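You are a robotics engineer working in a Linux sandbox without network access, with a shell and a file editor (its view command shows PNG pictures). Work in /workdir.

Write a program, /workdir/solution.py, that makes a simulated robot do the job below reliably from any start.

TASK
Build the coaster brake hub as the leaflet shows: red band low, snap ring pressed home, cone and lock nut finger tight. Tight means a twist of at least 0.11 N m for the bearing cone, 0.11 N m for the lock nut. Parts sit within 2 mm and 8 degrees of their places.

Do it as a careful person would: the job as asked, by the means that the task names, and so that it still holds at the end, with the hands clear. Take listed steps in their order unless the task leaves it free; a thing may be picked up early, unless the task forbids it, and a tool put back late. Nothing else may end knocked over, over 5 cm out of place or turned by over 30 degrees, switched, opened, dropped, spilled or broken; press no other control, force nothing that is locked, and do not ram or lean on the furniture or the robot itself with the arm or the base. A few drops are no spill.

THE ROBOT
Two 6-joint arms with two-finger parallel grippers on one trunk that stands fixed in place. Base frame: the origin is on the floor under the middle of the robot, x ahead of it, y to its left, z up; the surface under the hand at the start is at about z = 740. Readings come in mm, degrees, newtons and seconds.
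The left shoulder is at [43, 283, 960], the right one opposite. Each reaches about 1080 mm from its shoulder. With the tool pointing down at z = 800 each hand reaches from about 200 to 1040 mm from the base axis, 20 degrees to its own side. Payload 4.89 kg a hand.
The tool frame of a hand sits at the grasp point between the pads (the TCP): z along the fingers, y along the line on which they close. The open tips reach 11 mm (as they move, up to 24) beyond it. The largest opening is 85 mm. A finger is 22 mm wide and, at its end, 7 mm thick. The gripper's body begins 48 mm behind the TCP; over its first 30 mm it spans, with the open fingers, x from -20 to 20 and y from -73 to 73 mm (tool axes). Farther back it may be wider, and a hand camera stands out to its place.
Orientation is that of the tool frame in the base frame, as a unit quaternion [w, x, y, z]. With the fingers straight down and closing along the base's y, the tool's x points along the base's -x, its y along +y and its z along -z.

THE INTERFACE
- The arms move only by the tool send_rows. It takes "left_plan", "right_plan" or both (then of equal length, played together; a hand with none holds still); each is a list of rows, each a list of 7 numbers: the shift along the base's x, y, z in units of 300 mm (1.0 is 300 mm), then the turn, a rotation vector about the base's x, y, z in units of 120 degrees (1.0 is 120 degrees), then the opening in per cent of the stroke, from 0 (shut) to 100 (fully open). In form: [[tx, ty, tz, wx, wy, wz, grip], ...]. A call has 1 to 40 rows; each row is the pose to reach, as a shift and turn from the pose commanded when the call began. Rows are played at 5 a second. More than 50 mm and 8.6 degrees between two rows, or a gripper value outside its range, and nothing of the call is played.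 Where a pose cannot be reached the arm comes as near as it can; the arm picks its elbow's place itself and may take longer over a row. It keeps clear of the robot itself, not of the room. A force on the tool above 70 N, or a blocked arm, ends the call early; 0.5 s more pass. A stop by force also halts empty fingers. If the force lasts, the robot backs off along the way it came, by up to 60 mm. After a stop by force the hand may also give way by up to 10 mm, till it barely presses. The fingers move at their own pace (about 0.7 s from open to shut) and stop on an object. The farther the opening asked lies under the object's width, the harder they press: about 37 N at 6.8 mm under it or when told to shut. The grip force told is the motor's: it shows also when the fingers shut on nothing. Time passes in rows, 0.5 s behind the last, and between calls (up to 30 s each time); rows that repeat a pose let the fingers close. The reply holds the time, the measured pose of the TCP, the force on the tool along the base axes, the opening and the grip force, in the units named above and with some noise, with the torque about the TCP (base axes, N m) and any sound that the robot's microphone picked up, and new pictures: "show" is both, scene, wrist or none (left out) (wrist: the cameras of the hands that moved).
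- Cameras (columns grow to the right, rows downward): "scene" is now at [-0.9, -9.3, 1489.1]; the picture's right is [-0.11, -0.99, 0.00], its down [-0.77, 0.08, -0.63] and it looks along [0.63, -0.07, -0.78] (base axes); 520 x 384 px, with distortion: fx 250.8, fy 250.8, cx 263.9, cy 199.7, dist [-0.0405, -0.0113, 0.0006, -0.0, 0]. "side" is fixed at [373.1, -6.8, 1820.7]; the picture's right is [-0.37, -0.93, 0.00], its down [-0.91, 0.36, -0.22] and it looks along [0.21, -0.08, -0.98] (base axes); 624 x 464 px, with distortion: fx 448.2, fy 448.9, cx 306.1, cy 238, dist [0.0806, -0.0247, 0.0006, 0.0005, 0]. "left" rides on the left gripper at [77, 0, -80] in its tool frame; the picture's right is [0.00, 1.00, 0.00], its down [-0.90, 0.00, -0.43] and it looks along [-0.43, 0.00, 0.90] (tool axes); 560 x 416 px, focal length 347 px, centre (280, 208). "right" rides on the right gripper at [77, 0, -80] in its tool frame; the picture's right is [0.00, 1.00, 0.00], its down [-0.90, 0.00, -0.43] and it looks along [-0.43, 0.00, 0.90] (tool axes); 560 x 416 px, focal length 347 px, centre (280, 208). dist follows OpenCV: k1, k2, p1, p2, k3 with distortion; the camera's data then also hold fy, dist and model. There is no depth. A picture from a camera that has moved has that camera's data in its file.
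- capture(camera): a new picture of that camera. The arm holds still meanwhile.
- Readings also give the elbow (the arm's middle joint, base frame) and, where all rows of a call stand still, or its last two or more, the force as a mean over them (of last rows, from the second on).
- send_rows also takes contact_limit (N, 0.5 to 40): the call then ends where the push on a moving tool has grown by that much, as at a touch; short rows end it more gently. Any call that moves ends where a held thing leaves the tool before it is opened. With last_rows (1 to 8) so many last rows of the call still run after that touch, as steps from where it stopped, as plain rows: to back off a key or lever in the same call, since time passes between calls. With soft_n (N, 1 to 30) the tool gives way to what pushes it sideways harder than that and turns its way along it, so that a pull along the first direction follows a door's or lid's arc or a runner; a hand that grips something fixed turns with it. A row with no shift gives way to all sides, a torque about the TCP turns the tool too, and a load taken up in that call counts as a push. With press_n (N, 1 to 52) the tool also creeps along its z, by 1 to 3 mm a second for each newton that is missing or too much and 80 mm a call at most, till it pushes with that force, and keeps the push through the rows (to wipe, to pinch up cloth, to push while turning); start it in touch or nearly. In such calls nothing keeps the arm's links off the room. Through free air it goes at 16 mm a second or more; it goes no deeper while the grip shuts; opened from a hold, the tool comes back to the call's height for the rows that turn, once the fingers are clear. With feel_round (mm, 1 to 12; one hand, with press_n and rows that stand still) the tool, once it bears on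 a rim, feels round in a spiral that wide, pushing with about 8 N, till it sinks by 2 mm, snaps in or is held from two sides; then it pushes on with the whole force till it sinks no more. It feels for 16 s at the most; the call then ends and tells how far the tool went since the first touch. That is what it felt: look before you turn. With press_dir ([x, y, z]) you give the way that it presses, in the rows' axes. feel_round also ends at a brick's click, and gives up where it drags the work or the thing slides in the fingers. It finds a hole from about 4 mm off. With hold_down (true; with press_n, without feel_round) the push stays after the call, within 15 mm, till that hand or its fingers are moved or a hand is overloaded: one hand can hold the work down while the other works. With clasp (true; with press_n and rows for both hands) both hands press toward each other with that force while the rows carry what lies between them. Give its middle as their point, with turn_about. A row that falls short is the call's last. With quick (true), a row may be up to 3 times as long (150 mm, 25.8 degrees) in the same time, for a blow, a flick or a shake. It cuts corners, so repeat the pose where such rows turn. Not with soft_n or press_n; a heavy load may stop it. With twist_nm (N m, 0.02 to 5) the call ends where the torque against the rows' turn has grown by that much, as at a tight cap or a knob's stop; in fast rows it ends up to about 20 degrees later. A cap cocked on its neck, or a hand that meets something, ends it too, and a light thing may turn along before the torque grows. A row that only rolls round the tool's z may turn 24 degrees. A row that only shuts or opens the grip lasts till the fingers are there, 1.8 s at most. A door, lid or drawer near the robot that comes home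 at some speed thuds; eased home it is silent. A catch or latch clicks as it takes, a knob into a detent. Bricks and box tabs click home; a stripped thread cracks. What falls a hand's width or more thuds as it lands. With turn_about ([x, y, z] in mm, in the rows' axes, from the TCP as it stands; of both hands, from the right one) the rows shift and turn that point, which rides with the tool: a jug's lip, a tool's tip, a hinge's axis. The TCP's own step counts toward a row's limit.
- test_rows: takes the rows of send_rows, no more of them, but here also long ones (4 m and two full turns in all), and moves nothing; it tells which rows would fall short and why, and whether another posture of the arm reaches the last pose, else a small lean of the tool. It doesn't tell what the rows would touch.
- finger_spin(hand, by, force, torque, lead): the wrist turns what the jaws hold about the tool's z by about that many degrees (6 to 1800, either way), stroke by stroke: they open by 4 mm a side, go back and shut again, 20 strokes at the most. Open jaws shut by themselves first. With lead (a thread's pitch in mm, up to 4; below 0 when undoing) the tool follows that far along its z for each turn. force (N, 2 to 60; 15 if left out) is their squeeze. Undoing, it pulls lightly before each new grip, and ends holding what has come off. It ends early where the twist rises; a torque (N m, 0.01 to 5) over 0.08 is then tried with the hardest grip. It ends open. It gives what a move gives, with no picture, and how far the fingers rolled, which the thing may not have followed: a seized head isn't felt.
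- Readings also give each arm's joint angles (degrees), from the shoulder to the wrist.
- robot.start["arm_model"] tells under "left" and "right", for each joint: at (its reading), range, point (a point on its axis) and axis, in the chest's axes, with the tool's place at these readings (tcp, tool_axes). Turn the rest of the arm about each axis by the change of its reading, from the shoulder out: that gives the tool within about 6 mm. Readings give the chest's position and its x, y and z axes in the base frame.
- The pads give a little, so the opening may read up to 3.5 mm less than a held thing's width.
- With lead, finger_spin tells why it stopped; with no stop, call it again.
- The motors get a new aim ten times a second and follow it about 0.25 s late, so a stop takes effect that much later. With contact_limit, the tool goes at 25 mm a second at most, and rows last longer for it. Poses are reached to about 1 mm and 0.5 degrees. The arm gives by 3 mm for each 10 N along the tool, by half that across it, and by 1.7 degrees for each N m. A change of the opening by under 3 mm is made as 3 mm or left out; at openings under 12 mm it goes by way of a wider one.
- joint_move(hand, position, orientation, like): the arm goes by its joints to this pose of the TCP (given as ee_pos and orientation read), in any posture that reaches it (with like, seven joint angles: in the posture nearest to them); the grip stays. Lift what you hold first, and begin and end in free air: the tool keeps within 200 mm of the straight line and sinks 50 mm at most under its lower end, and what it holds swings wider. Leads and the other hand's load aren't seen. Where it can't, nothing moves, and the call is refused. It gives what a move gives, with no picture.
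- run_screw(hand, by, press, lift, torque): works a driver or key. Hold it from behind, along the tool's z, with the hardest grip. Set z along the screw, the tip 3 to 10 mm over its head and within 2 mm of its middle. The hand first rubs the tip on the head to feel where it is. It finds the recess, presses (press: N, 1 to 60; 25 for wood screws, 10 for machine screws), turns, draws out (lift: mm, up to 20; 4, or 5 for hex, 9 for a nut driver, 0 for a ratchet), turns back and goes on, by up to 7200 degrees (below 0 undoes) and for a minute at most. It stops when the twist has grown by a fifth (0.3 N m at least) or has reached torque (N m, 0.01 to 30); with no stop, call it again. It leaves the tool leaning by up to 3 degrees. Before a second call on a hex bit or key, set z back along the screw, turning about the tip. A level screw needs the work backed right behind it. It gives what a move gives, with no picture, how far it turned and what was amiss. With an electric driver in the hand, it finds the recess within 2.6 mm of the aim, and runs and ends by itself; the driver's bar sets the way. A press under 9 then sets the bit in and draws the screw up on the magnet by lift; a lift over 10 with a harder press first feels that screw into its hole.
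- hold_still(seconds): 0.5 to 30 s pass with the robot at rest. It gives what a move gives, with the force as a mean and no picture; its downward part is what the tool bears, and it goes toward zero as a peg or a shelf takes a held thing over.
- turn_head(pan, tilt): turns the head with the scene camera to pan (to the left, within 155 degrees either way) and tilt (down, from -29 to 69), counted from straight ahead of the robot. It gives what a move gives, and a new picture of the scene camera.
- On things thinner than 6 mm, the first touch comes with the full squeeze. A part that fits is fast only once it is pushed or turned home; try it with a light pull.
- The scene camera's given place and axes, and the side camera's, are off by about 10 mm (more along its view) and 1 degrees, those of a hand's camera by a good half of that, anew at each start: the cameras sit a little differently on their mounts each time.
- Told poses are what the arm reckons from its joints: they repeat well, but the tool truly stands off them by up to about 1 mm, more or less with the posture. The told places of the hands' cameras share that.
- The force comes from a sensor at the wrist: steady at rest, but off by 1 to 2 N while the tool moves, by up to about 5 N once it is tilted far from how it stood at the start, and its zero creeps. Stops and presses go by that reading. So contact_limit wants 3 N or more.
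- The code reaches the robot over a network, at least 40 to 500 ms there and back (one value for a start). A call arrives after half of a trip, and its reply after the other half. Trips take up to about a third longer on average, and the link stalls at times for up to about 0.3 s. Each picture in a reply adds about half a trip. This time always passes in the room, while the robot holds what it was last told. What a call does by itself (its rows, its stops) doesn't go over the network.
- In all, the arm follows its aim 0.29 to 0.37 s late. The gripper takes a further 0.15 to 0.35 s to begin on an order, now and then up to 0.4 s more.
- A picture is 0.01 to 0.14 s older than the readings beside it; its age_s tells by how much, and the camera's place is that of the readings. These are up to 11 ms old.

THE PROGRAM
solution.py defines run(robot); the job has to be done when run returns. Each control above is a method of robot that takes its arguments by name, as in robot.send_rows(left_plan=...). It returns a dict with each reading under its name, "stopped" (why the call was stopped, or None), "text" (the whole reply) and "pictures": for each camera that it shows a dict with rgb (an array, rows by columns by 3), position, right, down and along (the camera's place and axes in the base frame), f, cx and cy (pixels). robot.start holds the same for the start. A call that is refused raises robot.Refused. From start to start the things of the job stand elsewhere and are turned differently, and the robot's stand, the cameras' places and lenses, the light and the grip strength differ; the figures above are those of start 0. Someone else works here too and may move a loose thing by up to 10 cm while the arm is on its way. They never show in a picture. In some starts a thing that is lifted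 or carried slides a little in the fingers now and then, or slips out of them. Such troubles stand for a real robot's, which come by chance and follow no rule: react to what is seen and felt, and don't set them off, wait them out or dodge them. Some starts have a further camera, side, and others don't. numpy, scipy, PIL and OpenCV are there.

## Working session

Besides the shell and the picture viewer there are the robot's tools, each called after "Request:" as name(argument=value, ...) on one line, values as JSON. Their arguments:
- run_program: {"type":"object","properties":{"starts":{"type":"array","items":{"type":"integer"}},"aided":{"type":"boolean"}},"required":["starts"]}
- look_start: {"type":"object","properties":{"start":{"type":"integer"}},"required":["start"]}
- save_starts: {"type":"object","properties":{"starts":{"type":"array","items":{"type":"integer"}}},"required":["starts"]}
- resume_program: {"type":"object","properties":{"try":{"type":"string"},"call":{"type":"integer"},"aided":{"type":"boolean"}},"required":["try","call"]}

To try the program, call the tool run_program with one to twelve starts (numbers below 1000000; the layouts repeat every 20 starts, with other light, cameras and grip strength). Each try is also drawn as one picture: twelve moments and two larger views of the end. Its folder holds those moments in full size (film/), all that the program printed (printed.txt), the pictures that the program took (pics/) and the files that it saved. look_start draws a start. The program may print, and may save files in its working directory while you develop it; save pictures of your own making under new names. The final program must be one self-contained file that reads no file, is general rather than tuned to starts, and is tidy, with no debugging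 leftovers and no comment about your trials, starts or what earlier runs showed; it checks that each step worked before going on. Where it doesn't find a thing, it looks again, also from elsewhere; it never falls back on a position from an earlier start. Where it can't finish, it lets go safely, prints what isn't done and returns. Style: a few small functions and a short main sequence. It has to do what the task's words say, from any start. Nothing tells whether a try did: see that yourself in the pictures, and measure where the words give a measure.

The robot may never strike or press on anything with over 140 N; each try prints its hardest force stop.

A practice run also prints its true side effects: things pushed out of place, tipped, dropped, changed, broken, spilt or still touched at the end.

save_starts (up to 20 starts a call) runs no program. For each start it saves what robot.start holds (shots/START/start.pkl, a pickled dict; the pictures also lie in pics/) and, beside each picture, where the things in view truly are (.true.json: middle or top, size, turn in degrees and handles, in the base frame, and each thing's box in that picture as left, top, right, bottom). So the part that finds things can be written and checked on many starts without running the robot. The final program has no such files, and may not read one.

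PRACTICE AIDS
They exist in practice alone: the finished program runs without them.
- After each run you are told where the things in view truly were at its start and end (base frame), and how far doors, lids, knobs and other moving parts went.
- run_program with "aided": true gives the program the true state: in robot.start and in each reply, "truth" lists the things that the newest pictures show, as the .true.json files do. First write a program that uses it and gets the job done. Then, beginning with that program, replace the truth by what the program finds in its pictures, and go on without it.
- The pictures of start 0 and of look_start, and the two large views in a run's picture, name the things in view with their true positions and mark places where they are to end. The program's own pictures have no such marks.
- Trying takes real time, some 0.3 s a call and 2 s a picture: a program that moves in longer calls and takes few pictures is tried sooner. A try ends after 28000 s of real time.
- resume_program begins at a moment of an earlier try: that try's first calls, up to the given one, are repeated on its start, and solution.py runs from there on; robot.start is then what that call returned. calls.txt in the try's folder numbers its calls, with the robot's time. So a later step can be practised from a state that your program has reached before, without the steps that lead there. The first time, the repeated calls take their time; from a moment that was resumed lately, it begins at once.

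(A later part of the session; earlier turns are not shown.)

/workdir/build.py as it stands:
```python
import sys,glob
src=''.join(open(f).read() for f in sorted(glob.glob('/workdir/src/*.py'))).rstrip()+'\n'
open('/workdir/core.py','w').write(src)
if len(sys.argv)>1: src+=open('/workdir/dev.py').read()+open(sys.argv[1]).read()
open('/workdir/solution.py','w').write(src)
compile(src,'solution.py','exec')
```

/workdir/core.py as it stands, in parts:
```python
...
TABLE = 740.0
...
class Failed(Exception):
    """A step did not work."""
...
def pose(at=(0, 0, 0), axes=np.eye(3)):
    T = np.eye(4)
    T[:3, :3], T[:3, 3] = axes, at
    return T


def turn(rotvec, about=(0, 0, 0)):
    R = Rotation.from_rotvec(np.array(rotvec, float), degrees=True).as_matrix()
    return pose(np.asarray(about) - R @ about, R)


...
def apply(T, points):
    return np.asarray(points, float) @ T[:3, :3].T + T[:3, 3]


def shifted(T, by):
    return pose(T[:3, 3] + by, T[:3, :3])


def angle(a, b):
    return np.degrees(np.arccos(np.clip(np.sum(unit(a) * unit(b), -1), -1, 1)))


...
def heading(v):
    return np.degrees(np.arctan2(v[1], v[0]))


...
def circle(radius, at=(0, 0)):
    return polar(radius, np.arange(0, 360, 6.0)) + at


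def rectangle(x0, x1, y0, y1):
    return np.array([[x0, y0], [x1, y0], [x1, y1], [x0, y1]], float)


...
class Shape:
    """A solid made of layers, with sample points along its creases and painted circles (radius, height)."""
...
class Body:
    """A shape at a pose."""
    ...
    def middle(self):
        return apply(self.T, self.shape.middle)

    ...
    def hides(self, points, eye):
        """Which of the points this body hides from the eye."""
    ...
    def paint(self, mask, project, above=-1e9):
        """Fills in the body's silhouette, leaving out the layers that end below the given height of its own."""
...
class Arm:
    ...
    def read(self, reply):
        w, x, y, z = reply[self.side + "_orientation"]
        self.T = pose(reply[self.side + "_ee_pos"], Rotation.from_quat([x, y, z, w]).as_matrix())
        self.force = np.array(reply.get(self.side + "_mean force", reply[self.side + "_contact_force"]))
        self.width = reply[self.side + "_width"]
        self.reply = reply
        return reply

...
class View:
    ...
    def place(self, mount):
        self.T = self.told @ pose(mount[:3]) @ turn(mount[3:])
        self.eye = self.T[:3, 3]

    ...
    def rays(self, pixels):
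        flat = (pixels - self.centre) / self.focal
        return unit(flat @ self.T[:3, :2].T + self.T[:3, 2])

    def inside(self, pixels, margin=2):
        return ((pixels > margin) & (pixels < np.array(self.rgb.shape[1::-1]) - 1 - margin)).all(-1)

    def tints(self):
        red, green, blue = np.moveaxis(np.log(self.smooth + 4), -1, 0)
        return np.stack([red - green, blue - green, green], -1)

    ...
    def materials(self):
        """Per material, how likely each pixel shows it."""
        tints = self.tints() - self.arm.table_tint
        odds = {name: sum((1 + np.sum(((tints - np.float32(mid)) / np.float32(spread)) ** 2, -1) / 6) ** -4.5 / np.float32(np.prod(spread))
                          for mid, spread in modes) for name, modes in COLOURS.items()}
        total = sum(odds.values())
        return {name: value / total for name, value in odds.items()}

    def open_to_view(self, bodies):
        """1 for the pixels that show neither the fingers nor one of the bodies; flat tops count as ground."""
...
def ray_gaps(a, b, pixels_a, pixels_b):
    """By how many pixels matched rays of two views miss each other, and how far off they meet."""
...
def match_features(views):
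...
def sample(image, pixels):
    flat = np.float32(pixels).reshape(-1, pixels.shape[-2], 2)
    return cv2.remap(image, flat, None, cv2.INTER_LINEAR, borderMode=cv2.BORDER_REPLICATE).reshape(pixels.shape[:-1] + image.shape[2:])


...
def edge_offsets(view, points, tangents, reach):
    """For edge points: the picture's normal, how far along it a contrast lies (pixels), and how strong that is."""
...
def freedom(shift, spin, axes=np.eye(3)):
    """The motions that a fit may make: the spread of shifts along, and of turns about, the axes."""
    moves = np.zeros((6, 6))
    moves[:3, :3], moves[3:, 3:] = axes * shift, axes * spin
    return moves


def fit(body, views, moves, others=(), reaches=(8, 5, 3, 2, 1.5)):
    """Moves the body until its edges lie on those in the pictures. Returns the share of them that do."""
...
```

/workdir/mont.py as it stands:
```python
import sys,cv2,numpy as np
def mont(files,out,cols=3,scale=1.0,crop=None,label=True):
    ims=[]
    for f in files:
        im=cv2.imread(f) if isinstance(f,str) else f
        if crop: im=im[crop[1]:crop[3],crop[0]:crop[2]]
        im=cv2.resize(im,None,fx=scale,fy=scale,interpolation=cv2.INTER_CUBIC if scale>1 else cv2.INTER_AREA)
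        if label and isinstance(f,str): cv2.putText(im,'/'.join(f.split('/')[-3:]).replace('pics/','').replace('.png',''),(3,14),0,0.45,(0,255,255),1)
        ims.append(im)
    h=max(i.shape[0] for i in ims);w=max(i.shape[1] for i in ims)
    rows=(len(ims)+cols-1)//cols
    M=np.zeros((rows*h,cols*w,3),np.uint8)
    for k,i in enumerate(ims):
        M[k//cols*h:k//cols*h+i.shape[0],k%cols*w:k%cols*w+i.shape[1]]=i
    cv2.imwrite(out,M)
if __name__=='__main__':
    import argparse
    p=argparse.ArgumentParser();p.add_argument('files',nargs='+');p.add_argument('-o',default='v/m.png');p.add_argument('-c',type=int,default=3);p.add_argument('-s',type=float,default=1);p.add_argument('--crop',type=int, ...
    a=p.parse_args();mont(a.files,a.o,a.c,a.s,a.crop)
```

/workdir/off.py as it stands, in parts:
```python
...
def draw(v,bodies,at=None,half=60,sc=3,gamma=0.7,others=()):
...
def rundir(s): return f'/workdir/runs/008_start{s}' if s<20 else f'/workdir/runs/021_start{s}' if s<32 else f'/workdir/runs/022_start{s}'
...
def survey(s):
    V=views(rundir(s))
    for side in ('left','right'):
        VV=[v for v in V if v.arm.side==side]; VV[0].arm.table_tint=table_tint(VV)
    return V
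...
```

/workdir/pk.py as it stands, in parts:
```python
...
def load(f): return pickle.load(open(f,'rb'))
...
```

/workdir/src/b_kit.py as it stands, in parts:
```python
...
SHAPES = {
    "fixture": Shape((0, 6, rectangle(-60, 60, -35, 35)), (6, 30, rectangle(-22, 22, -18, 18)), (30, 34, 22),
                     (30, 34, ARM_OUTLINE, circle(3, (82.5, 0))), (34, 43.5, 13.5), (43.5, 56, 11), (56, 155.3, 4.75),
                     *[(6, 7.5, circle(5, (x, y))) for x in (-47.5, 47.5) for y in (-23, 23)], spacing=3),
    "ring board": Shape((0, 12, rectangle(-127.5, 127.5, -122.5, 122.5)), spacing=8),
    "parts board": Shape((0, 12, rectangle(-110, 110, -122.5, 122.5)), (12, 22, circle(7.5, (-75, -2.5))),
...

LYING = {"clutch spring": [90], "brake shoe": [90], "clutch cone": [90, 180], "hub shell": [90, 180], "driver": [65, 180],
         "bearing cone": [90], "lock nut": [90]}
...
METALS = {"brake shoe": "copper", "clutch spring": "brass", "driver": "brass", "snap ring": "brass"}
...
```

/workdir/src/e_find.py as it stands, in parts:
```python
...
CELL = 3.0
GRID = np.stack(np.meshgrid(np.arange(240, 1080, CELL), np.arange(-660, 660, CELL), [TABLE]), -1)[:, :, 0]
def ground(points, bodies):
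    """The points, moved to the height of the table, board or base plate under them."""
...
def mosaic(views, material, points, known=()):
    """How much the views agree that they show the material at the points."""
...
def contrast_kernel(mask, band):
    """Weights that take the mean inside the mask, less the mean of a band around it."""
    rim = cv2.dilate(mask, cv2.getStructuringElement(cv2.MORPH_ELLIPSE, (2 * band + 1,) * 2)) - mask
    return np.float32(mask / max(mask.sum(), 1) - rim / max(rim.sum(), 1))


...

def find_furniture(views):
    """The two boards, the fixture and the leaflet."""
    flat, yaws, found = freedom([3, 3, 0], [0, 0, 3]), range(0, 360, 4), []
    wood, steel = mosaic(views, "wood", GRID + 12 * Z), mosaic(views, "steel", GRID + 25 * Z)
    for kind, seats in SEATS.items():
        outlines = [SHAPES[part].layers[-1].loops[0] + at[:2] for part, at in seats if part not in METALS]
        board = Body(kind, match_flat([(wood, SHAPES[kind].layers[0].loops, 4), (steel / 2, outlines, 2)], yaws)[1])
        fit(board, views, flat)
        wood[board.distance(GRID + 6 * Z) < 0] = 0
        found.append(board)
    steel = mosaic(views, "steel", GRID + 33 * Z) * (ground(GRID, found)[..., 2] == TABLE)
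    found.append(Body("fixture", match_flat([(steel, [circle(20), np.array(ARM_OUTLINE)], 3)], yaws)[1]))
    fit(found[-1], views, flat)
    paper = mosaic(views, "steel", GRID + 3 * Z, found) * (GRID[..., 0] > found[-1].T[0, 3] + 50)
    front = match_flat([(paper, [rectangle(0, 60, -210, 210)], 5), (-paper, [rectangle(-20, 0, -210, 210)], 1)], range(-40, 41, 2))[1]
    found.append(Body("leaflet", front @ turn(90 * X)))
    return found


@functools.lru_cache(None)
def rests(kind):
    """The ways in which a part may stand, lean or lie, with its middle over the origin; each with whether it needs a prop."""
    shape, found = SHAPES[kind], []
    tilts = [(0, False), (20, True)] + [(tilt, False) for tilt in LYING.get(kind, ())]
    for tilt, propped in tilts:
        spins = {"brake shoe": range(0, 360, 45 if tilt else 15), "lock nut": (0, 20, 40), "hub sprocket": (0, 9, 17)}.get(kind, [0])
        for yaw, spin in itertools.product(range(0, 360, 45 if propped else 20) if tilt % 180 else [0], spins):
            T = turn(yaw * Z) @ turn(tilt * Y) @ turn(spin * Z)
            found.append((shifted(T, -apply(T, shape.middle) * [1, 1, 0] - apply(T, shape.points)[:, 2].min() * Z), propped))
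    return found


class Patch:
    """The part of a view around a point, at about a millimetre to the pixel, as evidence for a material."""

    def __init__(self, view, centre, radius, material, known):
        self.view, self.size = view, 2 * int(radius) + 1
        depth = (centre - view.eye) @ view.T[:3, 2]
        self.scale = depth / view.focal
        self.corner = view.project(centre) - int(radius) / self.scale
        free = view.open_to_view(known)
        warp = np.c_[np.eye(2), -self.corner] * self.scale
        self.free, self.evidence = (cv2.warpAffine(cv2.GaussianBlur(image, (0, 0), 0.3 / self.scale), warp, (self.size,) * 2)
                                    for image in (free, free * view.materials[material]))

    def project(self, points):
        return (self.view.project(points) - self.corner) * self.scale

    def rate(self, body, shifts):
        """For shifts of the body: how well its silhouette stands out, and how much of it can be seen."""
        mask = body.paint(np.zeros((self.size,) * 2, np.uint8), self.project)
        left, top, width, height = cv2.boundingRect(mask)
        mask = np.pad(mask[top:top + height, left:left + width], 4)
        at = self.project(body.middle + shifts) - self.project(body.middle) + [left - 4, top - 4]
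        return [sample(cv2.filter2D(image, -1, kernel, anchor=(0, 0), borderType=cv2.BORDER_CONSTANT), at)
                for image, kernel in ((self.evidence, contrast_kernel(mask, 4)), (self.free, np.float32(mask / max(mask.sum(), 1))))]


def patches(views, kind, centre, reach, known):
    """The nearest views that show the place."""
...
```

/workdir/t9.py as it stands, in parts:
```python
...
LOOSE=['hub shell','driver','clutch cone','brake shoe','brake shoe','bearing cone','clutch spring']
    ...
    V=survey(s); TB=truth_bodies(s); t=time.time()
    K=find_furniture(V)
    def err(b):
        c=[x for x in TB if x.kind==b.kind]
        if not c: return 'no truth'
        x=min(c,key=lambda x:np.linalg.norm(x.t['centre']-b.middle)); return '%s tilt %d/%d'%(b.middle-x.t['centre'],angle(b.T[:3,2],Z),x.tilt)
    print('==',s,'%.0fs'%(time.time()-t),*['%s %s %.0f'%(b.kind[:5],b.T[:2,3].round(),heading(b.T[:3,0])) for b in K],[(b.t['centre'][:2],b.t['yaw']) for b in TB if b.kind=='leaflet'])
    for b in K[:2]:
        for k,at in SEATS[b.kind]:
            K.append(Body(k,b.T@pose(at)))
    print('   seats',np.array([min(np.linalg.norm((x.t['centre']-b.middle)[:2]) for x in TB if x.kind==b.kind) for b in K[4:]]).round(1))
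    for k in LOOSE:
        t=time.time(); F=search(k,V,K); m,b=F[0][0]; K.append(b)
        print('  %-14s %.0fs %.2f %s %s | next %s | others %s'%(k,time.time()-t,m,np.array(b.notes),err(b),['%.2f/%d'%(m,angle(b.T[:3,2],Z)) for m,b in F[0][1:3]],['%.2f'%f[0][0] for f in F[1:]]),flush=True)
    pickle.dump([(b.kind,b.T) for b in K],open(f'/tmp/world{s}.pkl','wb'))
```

```bash
cd /workdir && python3 - <<'E'
s=open('src/e_find.py').read()
i=s.index('@functools.lru_cache(None)\ndef rests')
s=s[:i].replace('''def find_furniture(views):
    """The two boards, the fixture and the leaflet."""
''','''def find_table(views):
    """Per cell of the grid, how far inside the table top it lies."""
    green = cv2.morphologyEx(np.uint8(mosaic(views, "table", GRID) > 0.6), cv2.MORPH_OPEN, np.ones((7, 7)))
    if not green.any():
        raise Failed("the table is not to be seen")
    top = cv2.fillConvexPoly(np.zeros_like(green), cv2.convexHull(cv2.findNonZero(green)), 1)
    return cv2.distanceTransform(np.pad(top, 1), cv2.DIST_L2, 3)[1:-1, 1:-1] * CELL


def find_furniture(views, table):
    """The two boards, the fixture and the leaflet."""
''').replace('(ground(GRID, found)[..., 2] == TABLE)','(ground(GRID, found)[..., 2] == TABLE) * (table > 0)')+'''@functools.lru_cache(None)
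def rests(kind, tilt):
    """The poses in which a part may rest at that tilt, its middle over the origin."""
    shape, found = SHAPES[kind], []
    spins = {"brake shoe": range(0, 360, 45 if tilt else 15), "lock nut": (0, 20, 40), "hub sprocket": (0, 9, 17)}.get(kind, [0])
    yaws = range(0, 180 if tilt == 90 and kind not in ONE_WAY else 360, 45 if tilt == LEANING else 20) if tilt % 180 else [0]
    for yaw, spin in itertools.product(yaws, spins):
        T = turn(yaw * Z) @ turn(tilt * Y) @ turn(spin * Z)
        found.append(shifted(T, -apply(T, shape.middle) * [1, 1, 0] - apply(T, shape.points)[:, 2].min() * Z))
    return found


class Patch:
    """The part of a view around a point, at about a millimetre to the pixel, as evidence for a material."""

    def __init__(self, view, centre, radius, material, known):
        self.view, self.size = view, 2 * int(radius) + 1
        self.scale = (centre - view.eye) @ view.T[:3, 2] / view.focal
        self.corner = view.project(centre) - int(radius) / self.scale
        free, warp = view.open_to_view(known), np.c_[np.eye(2), -self.corner] * self.scale
        self.free, self.evidence = (cv2.warpAffine(cv2.GaussianBlur(image, (0, 0), 0.3 / self.scale), warp, (self.size,) * 2)
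                                    for image in (free, free * view.materials[material]))

    def project(self, points):
        return (self.view.project(points) - self.corner) * self.scale

    def rate(self, body, shifts):
        """For shifts of the body: how well its silhouette stands out, and how much of it can be seen."""
        mask = body.paint(np.zeros((self.size,) * 2, np.uint8), self.project)
        left, top, width, height = cv2.boundingRect(mask)
        mask = np.pad(mask[top:top + height, left:left + width], 4)
        at = self.project(body.middle + shifts) - self.project(body.middle) + [left - 4, top - 4]
        return [sample(cv2.filter2D(image, -1, kernel, anchor=(0, 0), borderType=cv2.BORDER_CONSTANT), at)
                for image, kernel in ((self.evidence, contrast_kernel(mask, 4)), (self.free, np.float32(mask / max(mask.sum(), 1))))]


def patches(views, kind, centre, reach, known):
    """Patches of the nearest views that show the place."""
    views = [view for view in views if view.inside(view.project(centre), 5) and 60 < (centre - view.eye) @ view.T[:3, 2] < 520]
    views = sorted(views, key=lambda view: np.linalg.norm(centre - view.eye))[:7]
    return [Patch(view, centre, 1.3 * (SHAPES[kind].radius + reach) + 8, METALS.get(kind, "steel"), known) for view in views]


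def standing_out(body, near, shifts=np.zeros((1, 3))):
    contrast, seen = np.sum([patch.rate(body, shifts) for patch in near], 0)
    return contrast / np.maximum(seen, 0.4 + 0.2 * len(near))


def band_share(shell, views):
    """How much of the place where the shell should have its band is red."""
    band, reds = apply(shell.T, np.c_[circle(21.6), np.full(60, 25)]), [0]
    for view in views:
        seen = band[~shell.hides(band, view.eye)]
        if len(seen):
            tint = sample(view.tints() - view.arm.table_tint, view.project(seen))
            reds.extend((tint[:, 0] > 0.4) & (tint[:, 1] > -0.15))
    return np.mean(reds)


def fit_resting(body, views, known, propped):
    """Fits a part that rests flat or, if propped, leans on something."""
    moves = freedom([3, 3, 3 * propped], [6 * propped, 6 * propped, 8])
    if body.kind == "brake shoe" and abs(body.T[2, 2]) < 0.5:
        moves[2, 2], moves[3:, 3] = 2, 15 * body.T[:3, 2]
    return fit(body, views, moves, known, (5, 3, 2, 1.5))


def recognise(kind, views, centre, known, reach=10, guess=None):
    """The part near a place, in the pose that suits the views best, and how well it does (about 1.4 if it is there)."""
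    near = patches(views, kind, centre, reach, known)
    if not near:
        return None, 0
    views, steps = [patch.view for patch in near], np.arange(-reach, reach + 0.1)
    base, places = ground(centre, known), ground(centre + np.array([(x, y, 0) for x in steps for y in steps]), known)
    guesses = []
    for tilt in (0, LEANING, *LYING.get(kind, ())):
        scores = [(standing_out(Body(kind, shifted(T, base)), near, places - base), T) for T in rests(kind, tilt)]
        for score, T in sorted(scores, key=lambda item: -item[0].max())[:3]:
            guesses.append((score.max(), tilt == LEANING, shifted(T, places[score.argmax()])))
    least, found = max(score for score, _, _ in guesses) - 0.2, []
    if guess is not None:
        guesses += [(1, True, guess), (1, False, guess)]
    for score, propped, T in guesses:
        if score > least:
            body = Body(kind, T)
            merit = fit_resting(body, views, known, propped) + standing_out(body, near)[0]
            merit += 0.3 * band_share(body, views) if kind == "hub shell" else 0
            tilt = angle(body.T[:3, 2], Z)
            found.append((body, merit - 0.06 * propped - 0.3 * (propped and tilt < 3) + 0.04 * (tilt < 1)))
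    found.sort(key=lambda item: -item[1]); found[0][0].alts = found
    return max(found, key=lambda item: item[1])


def search(kind, views, known, table):
    """Looks for a part all over the table."""
    shape = SHAPES[kind]
    points, size = ground(GRID, known) + min(shape.middle[2], 15) * Z, min(shape.radius, 25) / CELL
    image = mosaic(views, METALS.get(kind, "steel"), points, known) * (table > 6)
    peaks = cv2.GaussianBlur(image, (0, 0), 0.5 * size) - cv2.GaussianBlur(image, (0, 0), 1.3 * size)
    found, top = [(None, 0)], max(peaks.max(), 0.1)
    while peaks.max() > 0.4 * top and len(found) < 6 and found[-1][1] < 1.2:
        centre = points.reshape(-1, 3)[peaks.argmax()]
        peaks[np.linalg.norm(points - centre, axis=-1) < shape.radius + 15] = 0
        found.append(recognise(kind, views, centre, known, 8 + int(0.25 * shape.radius)))
    return max(found, key=lambda item: item[1])
'''
open('src/e_find.py','w').write(s)
s=open('src/b_kit.py').read()
s=s.replace('LYING = {','ONE_WAY = ("clutch cone", "hub shell", "driver")\nLEANING = 15\nLYING = {')
open('src/b_kit.py','w').write(s)
s=open('t9.py').read()
s=s.replace('K=find_furniture(V)','tb=find_table(V); K=find_furniture(V,tb)')
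i=s.index("        t=time.time(); F=search"); j=s.index("    pickle.dump")
s=s[:i]+'''        t=time.time(); b,m=search(k,V,K,tb); K.append(b)
        x=min([x for x in TB if x.kind==k],key=lambda x:np.linalg.norm(x.t['centre']-b.middle)); tl=angle(b.T[:3,2],Z)
        alt=[(m2,angle(b2.T[:3,2],Z)) for b2,m2 in b.alts if angle(b2.T[:3,2],b.T[:3,2])>25][:1]
        out.append('%s %.2f'%(k.split()[-1][:4],m)+(' %s'%err(b) if np.linalg.norm(x.t['centre']-b.middle)>2.5 or abs(tl-x.tilt)>3 else '')+''.join(' (%.2f/%d)'%a for a in alt if a[0]>m-0.08))
    print('  %.0fs'%(time.time()-t0),' | '.join(out),flush=True)
'''+s[j:]
s=s.replace("    for k in LOOSE:","    out=[]; t0=time.time()\n    for k in LOOSE:")
i=s.index("    print('=='"); j=s.index("    for b in K[:2]")
s=s[:i]+"    print('==',s,'fix',K[2].T[:2,3].round(),'%.0f'%heading(K[2].T[:3,0]),'leaf',[(apply(K[3].T,[96,0,0])-b.t['centre'])[:2].round() for b in TB if b.kind=='leaflet'],'pb',[(K[1].middle-b.t['centre'])[:2].round(1) for b in TB if b.kind=='parts board'],end=' ')\n"+s[j:]
s=s.replace("print('   seats',np.array(","print('seats',np.max(")
open('t9.py','w').write(s)
E
python3 build.py; export OMP_NUM_THREADS=1 OPENBLAS_NUM_THREADS=1; (python3 t9.py 20 21 22 23 24 25 26 27 28 29 > /tmp/a.txt 2>&1 & python3 t9.py 30 31 32 33 34 35 36 37 38 39 > /tmp/b.txt 2>&1; wait); cat /tmp/a.txt /tmp/b.txt
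```

```text
== 20 fix [ 551. -160.] 90 leaf [array([-0.,  1.])] pb [array([ 0.2, -0.7])] seats 1.0
  17s shel 1.54 | driv 1.48 | cone 1.56 | shoe 1.56 | shoe 1.52 | cone 1.65 | spri 1.34
== 21 fix [649. -60.] 90 leaf [array([-0., -0.])] pb [array([-0.9,  0.4])] seats 1.4
  20s shel 1.45 | driv 1.27 | cone 1.36 | shoe 1.53 | shoe 1.44 | cone 1.51 | spri 1.27
== 22 fix [700. -11.] 90 leaf [] pb [array([-1.2,  0.3])] seats 1.6
  16s shel 1.34 | driv 1.45 | cone 1.47 | shoe 1.37 | shoe 1.39 | cone 1.37 | spri 1.20
== 23 fix [ 550. -111.] 90 leaf [array([-1., -1.])] pb [array([-0.3, -1.2])] seats 1.4
  18s shel 1.39 | driv 1.34 | cone 1.49 | shoe 1.55 | shoe 1.40 | cone 1.52 | spri 1.24
== 24 fix [551. -10.] 90 leaf [array([1., 0.])] pb [array([ 0.6, -0.6])] seats 1.5
  19s shel 1.32 | driv 1.24 | cone 1.37 | shoe 1.42 | shoe 1.35 | cone 1.47 | spri 1.11 (1.09/89)
== 25 fix [552. -10.] 90 leaf [array([ 1., -0.])] pb [array([ 1.5, -0.3])] seats 2.0
  19s shel 1.35 | driv 1.38 | cone 1.49 | shoe 1.50 | shoe 1.55 | cone 1.47 | spri 1.32
== 26 fix [651.  40.] 90 leaf [array([ 2., -1.])] pb [array([ 0.4, -0.9])] seats 0.7
  22s shel 1.21 | driv 1.48 | cone 1.45 | shoe 1.55 (1.54/91) | shoe 1.48 [ 1.57  0.18 -1.94] tilt 89/90 | cone 1.57 | spri 1.19
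== 27 fix [ 551. -160.] 90 leaf [array([ 2., -2.])] pb [array([0.4, 0.4])] seats 1.3
  18s shel 1.52 | driv 1.51 | cone 1.50 | shoe 1.50 | shoe 1.53 | cone 1.51 | spri 1.29
== 28 fix [ 600. -109.] 90 leaf [array([-2., -1.])] pb [array([-0.7,  0.4])] seats 1.6
  23s shel 1.42 | driv 1.43 | cone 1.53 | shoe 1.57 | shoe 1.52 | cone 1.54 | spri 1.28
== 29 fix [649.  40.] 90 leaf [array([-1., -1.])] pb [array([-1.2,  0.6])] seats 1.8
  18s shel 1.39 | driv 1.38 | cone 1.64 | shoe 1.51 | shoe 1.34 | cone 1.49 | spri 1.29
== 30 fix [600.  41.] 90 leaf [array([-1.,  2.])] pb [array([-0.9,  0.7])] seats 1.6
  18s shel 1.40 | driv 1.50 | cone 1.53 | shoe 1.59 | shoe 1.39 | cone 1.51 | spri 1.22
== 31 fix [ 600. -160.] 90 leaf [array([-1.,  2.])] pb [array([-1., -0.])] seats 1.4
  19s shel 1.48 | driv 1.45 | cone 1.52 | shoe 1.43 | shoe 1.37 | cone 1.56 | spri 1.19
== 32 fix [600. -59.] 90 leaf [array([1., 2.])] pb [array([-1.3,  0.7])] seats 1.2
  25s shel 1.42 | driv 1.44 | cone 1.53 | shoe 1.51 | shoe 1.43 | cone 1.57 | spri 1.37
== 33 fix [550. -60.] 90 leaf [array([-2.,  2.])] pb [array([-0.2,  1. ])] seats 1.2
  25s shel 1.43 | driv 1.50 | cone 1.57 | shoe 1.60 | shoe 1.47 | cone 1.60 [0.14 0.64 0.5 ] tilt 0/180 | spri 1.18
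== 34 fix [650. -60.] 90 leaf [array([-2., -1.])] pb [array([-1. , -0.2])] seats 1.2
  20s shel 1.51 | driv 1.54 | cone 1.61 | shoe 1.63 | shoe 1.41 | cone 1.60 | spri 1.27
== 35 fix [701. -11.] 90 leaf [] pb [array([ 1.4, -1. ])] seats 2.4
  19s shel 1.61 | driv 1.43 | cone 1.60 | shoe 1.58 | shoe 1.44 [ 3.38 -1.05  0.  ] tilt 0/0 | cone 1.52 [ 2.16 -1.44  0.5 ] tilt 0/0 | spri 1.30
== 36 fix [600.  40.] 90 leaf [array([-1.,  1.])] pb [array([-0.1,  0.1])] seats 1.5
  19s shel 1.46 | driv 1.42 | cone 1.48 | shoe 1.59 | shoe 1.41 | cone 1.59 | spri 1.34
== 37 fix [ 701. -110.] 90 leaf [array([-1.,  0.])] pb [array([0. , 0.3])] seats 1.1
  28s shel 1.32 | driv 1.44 | cone 1.56 | shoe 1.47 | shoe 1.47 | cone 1.57 | spri 1.39
== 38 fix [649. -60.] 90 leaf [] pb [array([-1.7,  0.2])] seats 1.8
  31s shel 1.38 | driv 1.50 | cone 1.61 | shoe 1.52 | shoe 1.48 | cone 1.42 | spri 1.29
== 39 fix [ 600. -109.] 90 leaf [array([-1.,  1.])] pb [array([-0.4,  1.4])] seats 2.1
  21s shel 1.34 | driv 1.49 | cone 1.54 | shoe 1.63 | shoe 1.48 [ 1.49  0.76 -2.32] tilt 3/0 | cone 1.53 | spri 1.31
```

```bash
cd /workdir
cat > t10.py <<'E'
from off import *
ims=[]
for s,k in ((23,13),(27,1)):
    v=survey(s)[k]; F=v.fingers; v.fingers=[]
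    print(v.arm.width)
    ims.append(draw(v,[],at=F[1].T[:3,3]-v.tool[:3,2]*18,half=90,sc=4,gamma=0.55))
    ims.append(draw(v,[F[1]],at=F[1].T[:3,3]-v.tool[:3,2]*18,half=90,sc=4,gamma=0.55))
mont(ims,'v/m.png',2)
E
python3 t10.py
```

```text
85.2
85.1
```

View /workdir/v/m.png

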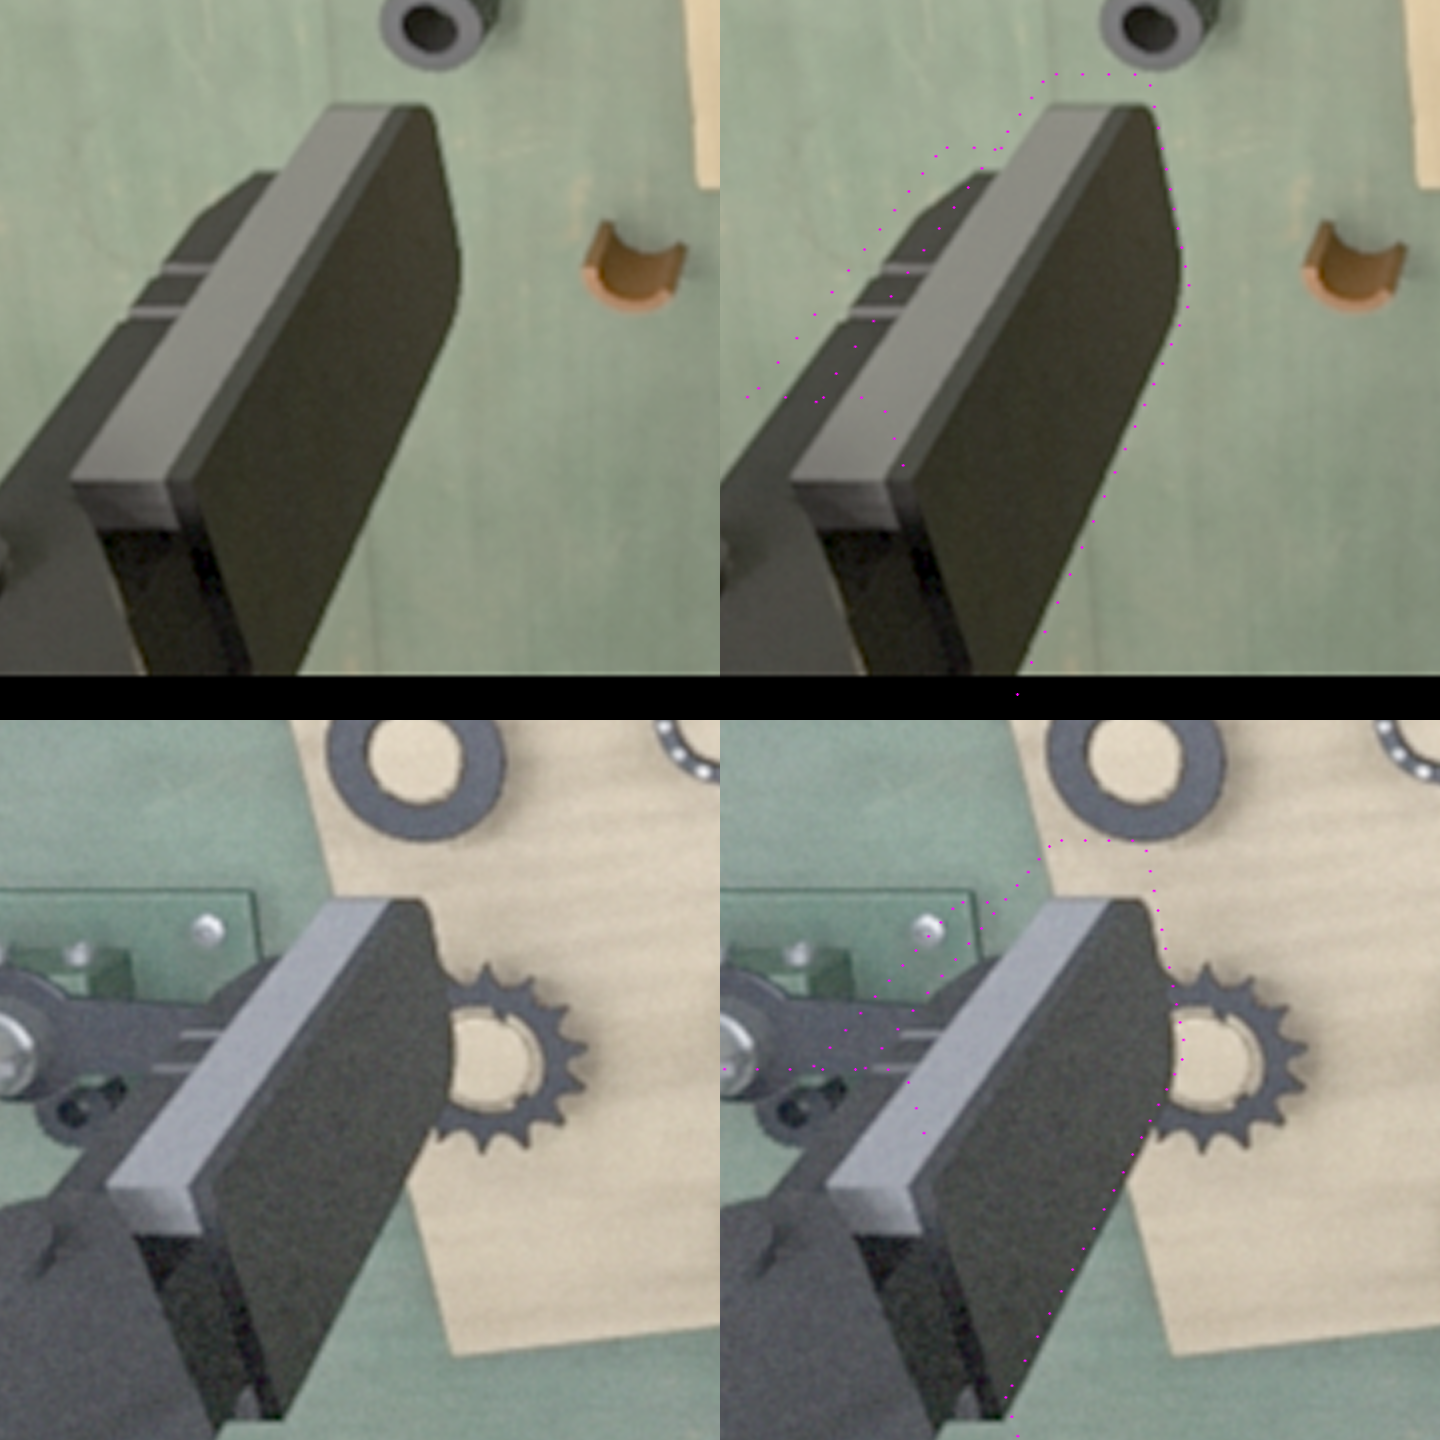

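```bash
cd /workdir && cat > t11.py <<'E'
from off import *
import copy
FR=pose(axes=np.array([[0,0,1],[1,0,0],[0,1,0.]]))   # shape x=tool y, y=tool z, z=tool x
def pads(y0=44,y1=49.7,z0=-27,z1=10.4): return Shape((10,11,rectangle(y0,y1,z0,z1)),(10,11,rectangle(-y1,-y0,z0,z1)),spacing=1)
P=pads(); keep=P.points[:,2]>10.5; P.edges=lambda eye:(P.points[keep],P.tangents[keep])
out=[]
for s in range(20,40):
    V=views(rundir(s))
    for side in ('left','right'):
        VV=[v for v in V if v.arm.side==side]; v=copy.copy(VV[0]); v.smooth=np.mean([w.smooth for w in VV],0); v.fingers=[]
        best=None
        for d in (-4,0,4):
            b=Body('p',shifted(v.tool@FR,d*v.T[:3,2]),P); sh=fit(b,[v],freedom([5,5,5],[0,0,0]),(),(10,6,3,2,1.5))
            if best is None or sh>best[0]: best=(sh,b)
        sh,b=best; e=(b.T[:3,3]-v.tool[:3,3])@v.T[:3,:3]
        pr=match_features(VV); zs=np.concatenate([a.eye[2]+a.rays(u)[:,2]*ray_gaps(a,b_,u,w)[1][0] for a,b_,u,w in pr]); z=np.median(zs[abs(zs-740)<6])
        pts=apply(b.T,P.points[keep]); n,o,st=edge_offsets(v,pts,P.tangents[keep]@b.T[:3,:3].T,2)
        d=edge=(v.project(pts+0.1*np.cross(P.tangents[keep],Z)@b.T[:3,:3].T)-v.project(pts))*10; mm=o/np.sum(d*n,1); q=P.points[keep]
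        res=[np.median(mm[m]) for m in (abs(abs(q[:,0])-44)<.01,abs(abs(q[:,0])-49.7)<.01,abs(q[:,1]+27)<.01,abs(q[:,1]-10.4)<.01)]
        out.append([*e,z-740,sh,*res,side=='left'])
out=np.array(out); np.save('/tmp/pads.npy',out)
print(out[:12]); print('mean',out.mean(0)); print('sd',out.std(0)); print('left',out[out[:,-1]==1].mean(0)); print(np.polyfit(out[:,2],out[:,3],1),np.corrcoef(out[:,2],out[:,3])[0,1],np.corrcoef(out[:,1],out[:,3])[0,1])
E
time python3 t11.py
```

```text
[[-0.01 -0.47  0.79  0.03  0.52 -0.01 -0.51 -0.   -0.12  1.  ]
 [-0.53  0.96 -2.19 -0.04  0.5  -0.02 -0.11 -0.08 -0.23  0.  ]
 [ 0.18  1.08 -2.97  0.52  0.49 -0.   -0.48 -0.01 -0.16  1.  ]
 [-0.18  0.97 -2.08 -0.34  0.51 -0.03 -0.18 -0.02 -0.1   0.  ]
 [ 0.06  1.09  0.94 -1.11  0.45 -0.   -0.5   0.02  0.34  1.  ]
 [-0.17  0.64 -1.08 -1.91  0.47 -0.02 -0.21 -0.08 -0.16  0.  ]
 [ 0.46  1.32 -2.55  0.85  0.46 -0.01 -0.24 -0.01 -0.14  1.  ]
 [ 0.25  1.42 -1.88 -0.42  0.53 -0.48  0.    0.03  0.1   0.  ]
 [-0.18  1.1  -2.64  0.05  0.48 -0.   -0.57 -0.24 -0.04  1.  ]
 [-0.29  0.88 -1.58 -0.27  0.5  -0.04 -0.28 -0.05 -0.24  0.  ]
 [ 0.24  1.31 -2.08  0.27  0.49 -0.15 -0.14  0.   -0.09  1.  ]
 [ 0.08  1.88 -2.2  -0.26  0.46 -0.02 -0.28 -0.03 -0.1   0.  ]]
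mean [-0.1   0.91 -1.41 -0.12  0.5  -0.12 -0.21  0.01 -0.07  0.5 ]
sd [0.28 0.63 1.27 0.62 0.02 0.18 0.19 0.09 0.18 0.5 ]
left [-0.02  0.83 -1.23  0.21  0.5  -0.08 -0.28  0.03 -0.05  1.  ]
[-0.13 -0.31] -0.2633533535824558 0.18861416301432707
real	0m56.986s
user	1m20.538s
sys	0m2.104s
```

```bash
cd /workdir && sed -i 's/y0=44,y1=49.7,z0=-27,z1=10.4/y0=44.2,y1=49.4,z0=-27,z1=10.3/; s/-44)<.01/-44.2)<.01/; s/-49.7)<.01/-49.4)<.01/; s/-10.4)<.01/-10.3)<.01/' t11.py && python3 t11.py
```

```text
[[-0.02 -0.34  1.15  0.03  0.81  0.01  0.01 -0.    0.28  1.  ]
 [-0.24  0.91 -2.26 -0.04  0.82 -0.04 -0.04 -0.06 -0.19  0.  ]
 [ 0.22  1.18 -2.58  0.52  0.77  0.01  0.02  0.06  0.02  1.  ]
 [ 0.07  0.93 -2.16 -0.34  0.83 -0.01 -0.   -0.03 -0.04  0.  ]
 [ 0.1   1.25  1.24 -1.11  0.74 -0.01 -0.02  0.17  0.6   1.  ]
 [ 0.11  0.59 -1.12 -1.91  0.81 -0.03 -0.03 -0.03 -0.1   0.  ]
 [ 0.15 -0.02  0.1   0.85  0.79 -0.04 -0.04  0.01  0.37  1.  ]
 [ 0.23  1.22 -2.37 -0.42  0.85 -0.01 -0.   -0.04 -0.    0.  ]
 [-0.16  1.16 -2.    0.05  0.81 -0.02 -0.02 -0.01 -0.01  1.  ]
 [-0.08  0.84 -1.66 -0.27  0.78  0.03  0.03 -0.01 -0.2   0.  ]
 [-0.01  1.27 -2.16  0.27  0.81 -0.01 -0.01  0.02 -0.06  1.  ]
 [ 0.36  0.56  0.46 -0.26  0.78 -0.    0.    0.    0.52  0.  ]]
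mean [ 0.02  0.82 -1.32 -0.12  0.81 -0.02 -0.02  0.02  0.    0.5 ]
sd [0.22 0.54 1.55 0.62 0.05 0.03 0.03 0.12 0.25 0.5 ]
left [-0.    0.84 -1.14  0.21  0.81 -0.02 -0.02  0.06  0.03  1.  ]
[-0.04 -0.18] -0.10776240409932783 0.1613315623484829
```

```bash
cd /workdir && sed -i 's/z0=-27,z1=10.3/z0=-29.5,z1=7.7/; s/+27)<.01/+29.5)<.01/; s/-10.3)<.01/-7.7)<.01/' t11.py && python3 t11.py
```

```text
[[-0.02  0.09  0.25  0.03  0.8   0.01  0.01 -0.    0.02  1.  ]
 [-0.24 -0.16  0.02 -0.04  0.83 -0.04 -0.04 -0.   -0.09  0.  ]
 [ 0.24  0.09 -0.31  0.52  0.77  0.01  0.02  0.07  0.07  1.  ]
 [ 0.07 -0.16  0.1  -0.34  0.83 -0.01 -0.   -0.01  0.01  0.  ]
 [ 0.09  0.34  3.15 -1.11  0.75 -0.01 -0.01 -0.19 -0.05  1.  ]
 [ 0.11 -0.47  1.16 -1.91  0.81 -0.03 -0.03 -0.   -0.01  0.  ]
 [ 0.13 -1.08  2.36  0.85  0.79 -0.04 -0.04  0.    0.01  1.  ]
 [ 0.25  0.11 -0.07 -0.42  0.85 -0.01 -0.    0.01  0.07  0.  ]
 [-0.16  0.05  0.35  0.05  0.81 -0.02 -0.03 -0.09 -0.01  1.  ]
 [-0.1  -0.24  0.62 -0.27  0.79  0.03  0.03 -0.   -0.08  0.  ]
 [-0.02  0.18  0.11  0.27  0.81 -0.01 -0.01  0.03  0.    1.  ]
 [ 0.39 -0.5   2.74 -0.26  0.78 -0.    0.    0.01  0.6   0.  ]]
mean [ 0.02 -0.14  0.71 -0.12  0.82 -0.02 -0.02  0.02  0.01  0.5 ]
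sd [0.23 0.53 1.01 0.62 0.04 0.03 0.03 0.08 0.23 0.5 ]
left [-0.   -0.06  0.76  0.21  0.82 -0.02 -0.02  0.02  0.05  1.  ]
[-0.13 -0.03] -0.20878926710251278 0.18865508867514627
```

```bash
cd /workdir && cat > t12.py <<'E'
from off import *
import copy
exec(open('t11.py').read().split('out=[]')[0])
out=np.load('/tmp/pads.npy'); idx=[i for i in range(40) if np.linalg.norm(out[i,:3])>1.3]; print(idx); print(out[idx,:5])
ims=[]
for i in idx[:8]:
    VV=views(rundir(20+i//2),('left','right')[i%2]); v=copy.copy(VV[0]); v.smooth=np.mean([w.smooth for w in VV],0); v.fingers=[]; v.rgb=np.uint8(v.smooth)
    b=Body('p',shifted(v.tool@FR,v.T[:3,:3]@out[i,:3]),P)
    ims.append(draw(v,[b],at=apply(v.tool,[11,-46,-14]),half=70,sc=3,gamma=0.6))
mont(ims,'v/m.png',4)
E
python3 t12.py
```

```text
[4, 6, 11, 13, 14, 16, 23]
[[ 0.09  0.34  3.15 -1.11  0.75]
 [ 0.13 -1.08  2.36  0.85  0.79]
 [ 0.39 -0.5   2.74 -0.26  0.78]
 [ 0.2  -0.86  1.11 -1.42  0.78]
 [ 0.08  1.45  3.03  0.39  0.81]
 [-0.22  1.04  3.29  0.34  0.78]
 [ 0.07 -0.57  3.08 -0.69  0.8 ]]
```

View /workdir/v/m.png

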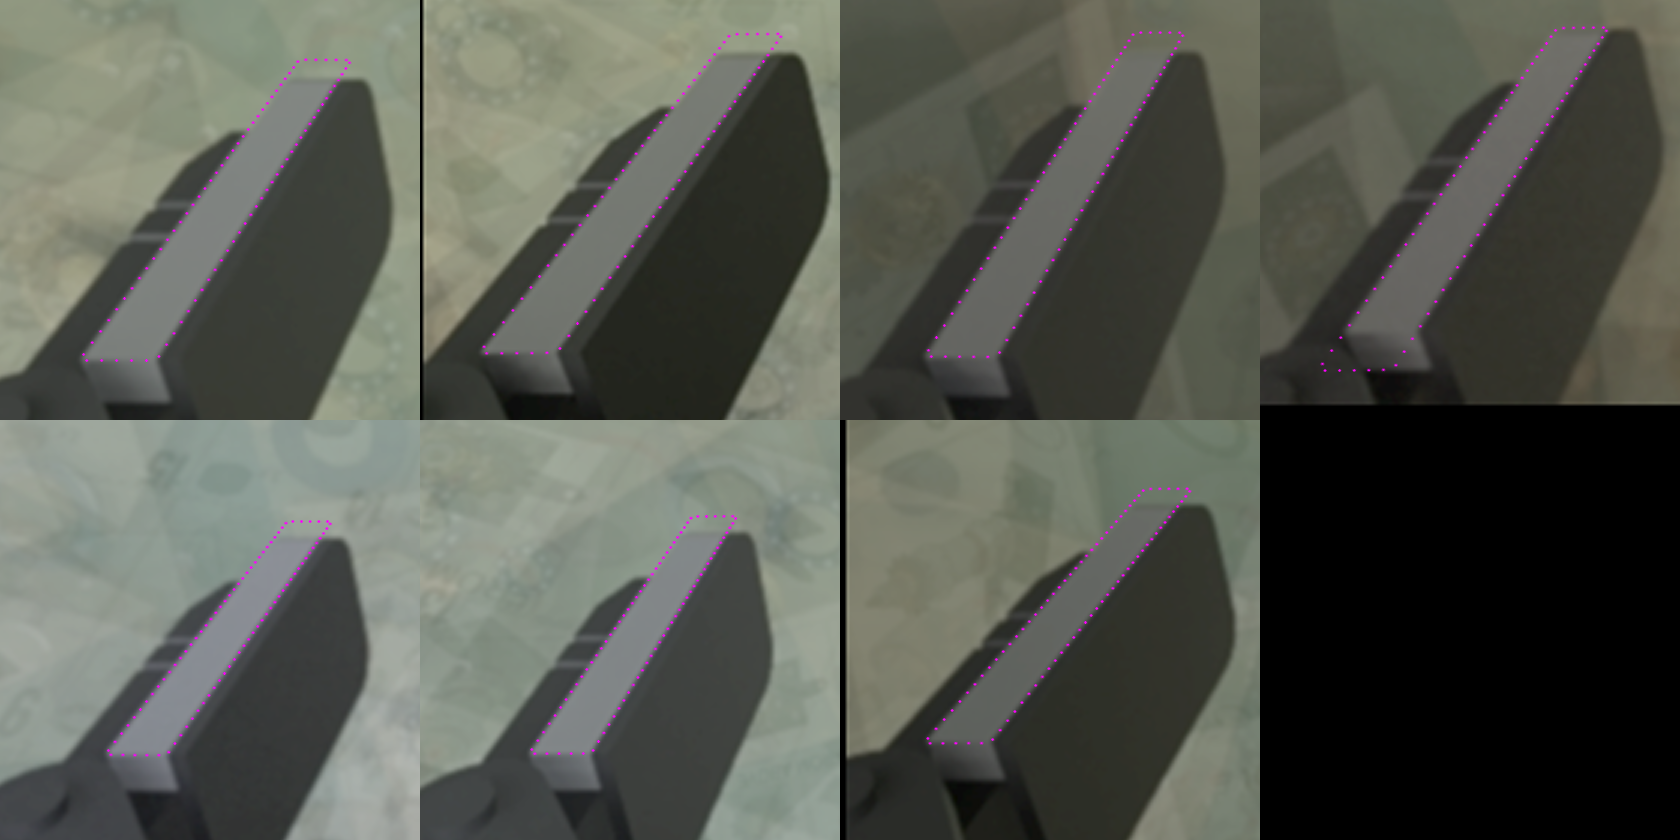

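```bash
cd /workdir && sed -i 's/z0=-29.5,z1=7.7/z0=-27,z1=7.7/; s/+29.5)<.01/+27)<.01/' t11.py && python3 t11.py | tail -4; python3 -c "
import numpy as np; np.set_printoptions(precision=2,suppress=True,linewidth=200); o=np.load('/tmp/pads.npy'); print(o[:,:4].T)"
```

```text
mean [ 0.02 -0.12  0.65 -0.12  0.87 -0.02 -0.02 -0.01 -0.49  0.5 ]
sd [0.23 0.74 0.6  0.62 0.03 0.03 0.03 0.08 0.19 0.5 ]
left [-0.   -0.02  0.66  0.21  0.87 -0.02 -0.02  0.01 -0.5   1.  ]
[-0.41  0.14] -0.38809194041264927 0.14770112219910622
[[-0.02 -0.25  0.24  0.07  0.09  0.11  0.15  0.25 -0.17 -0.1  -0.02  0.36 -0.22  0.2   0.08  0.22 -0.2  -0.1  -0.11 -0.21  0.24  0.11  0.25  0.08 -0.1   0.11 -0.16  0.37 -0.16 -0.46  0.03 -0.05
  -0.58 -0.31  0.4   0.38 -0.04 -0.1   0.29  0.02]
 [-0.34 -0.33 -0.18 -0.32  1.42 -0.68 -0.01 -0.08 -0.14 -0.41 -0.13  0.57 -0.37 -0.95  2.53 -0.14  2.13  0.02 -1.19 -0.65 -0.42  0.01 -0.64  0.51 -0.02 -0.05 -0.73 -0.24 -0.67 -0.67  0.26  0.52
  -0.31 -0.2   0.12  0.16 -0.7  -1.02 -0.97 -0.35]
 [ 1.14  0.38  0.25  0.45  0.89  1.61  0.09  0.34  0.76  0.97  0.77  0.46  0.87  1.31  0.78  0.76  1.04  0.73  0.9   1.51  1.29  0.81  0.32  0.8   0.11 -2.11  1.01  1.08  0.41  0.9   0.03 -0.32
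   0.47  0.68  0.48  0.79  0.7   0.6   0.98  1.1 ]
 [ 0.03 -0.04  0.52 -0.34 -1.11 -1.91  0.85 -0.42  0.05 -0.27  0.27 -0.26  0.05 -1.42  0.39 -0.41  0.34 -0.18  0.3  -0.9  -0.29  0.31  0.39 -0.69  1.   -0.47  0.11 -0.59  0.69 -0.92  0.2   0.65
   0.04 -0.46  0.46 -0.13  0.16  0.41 -0.17 -1.21]]
```

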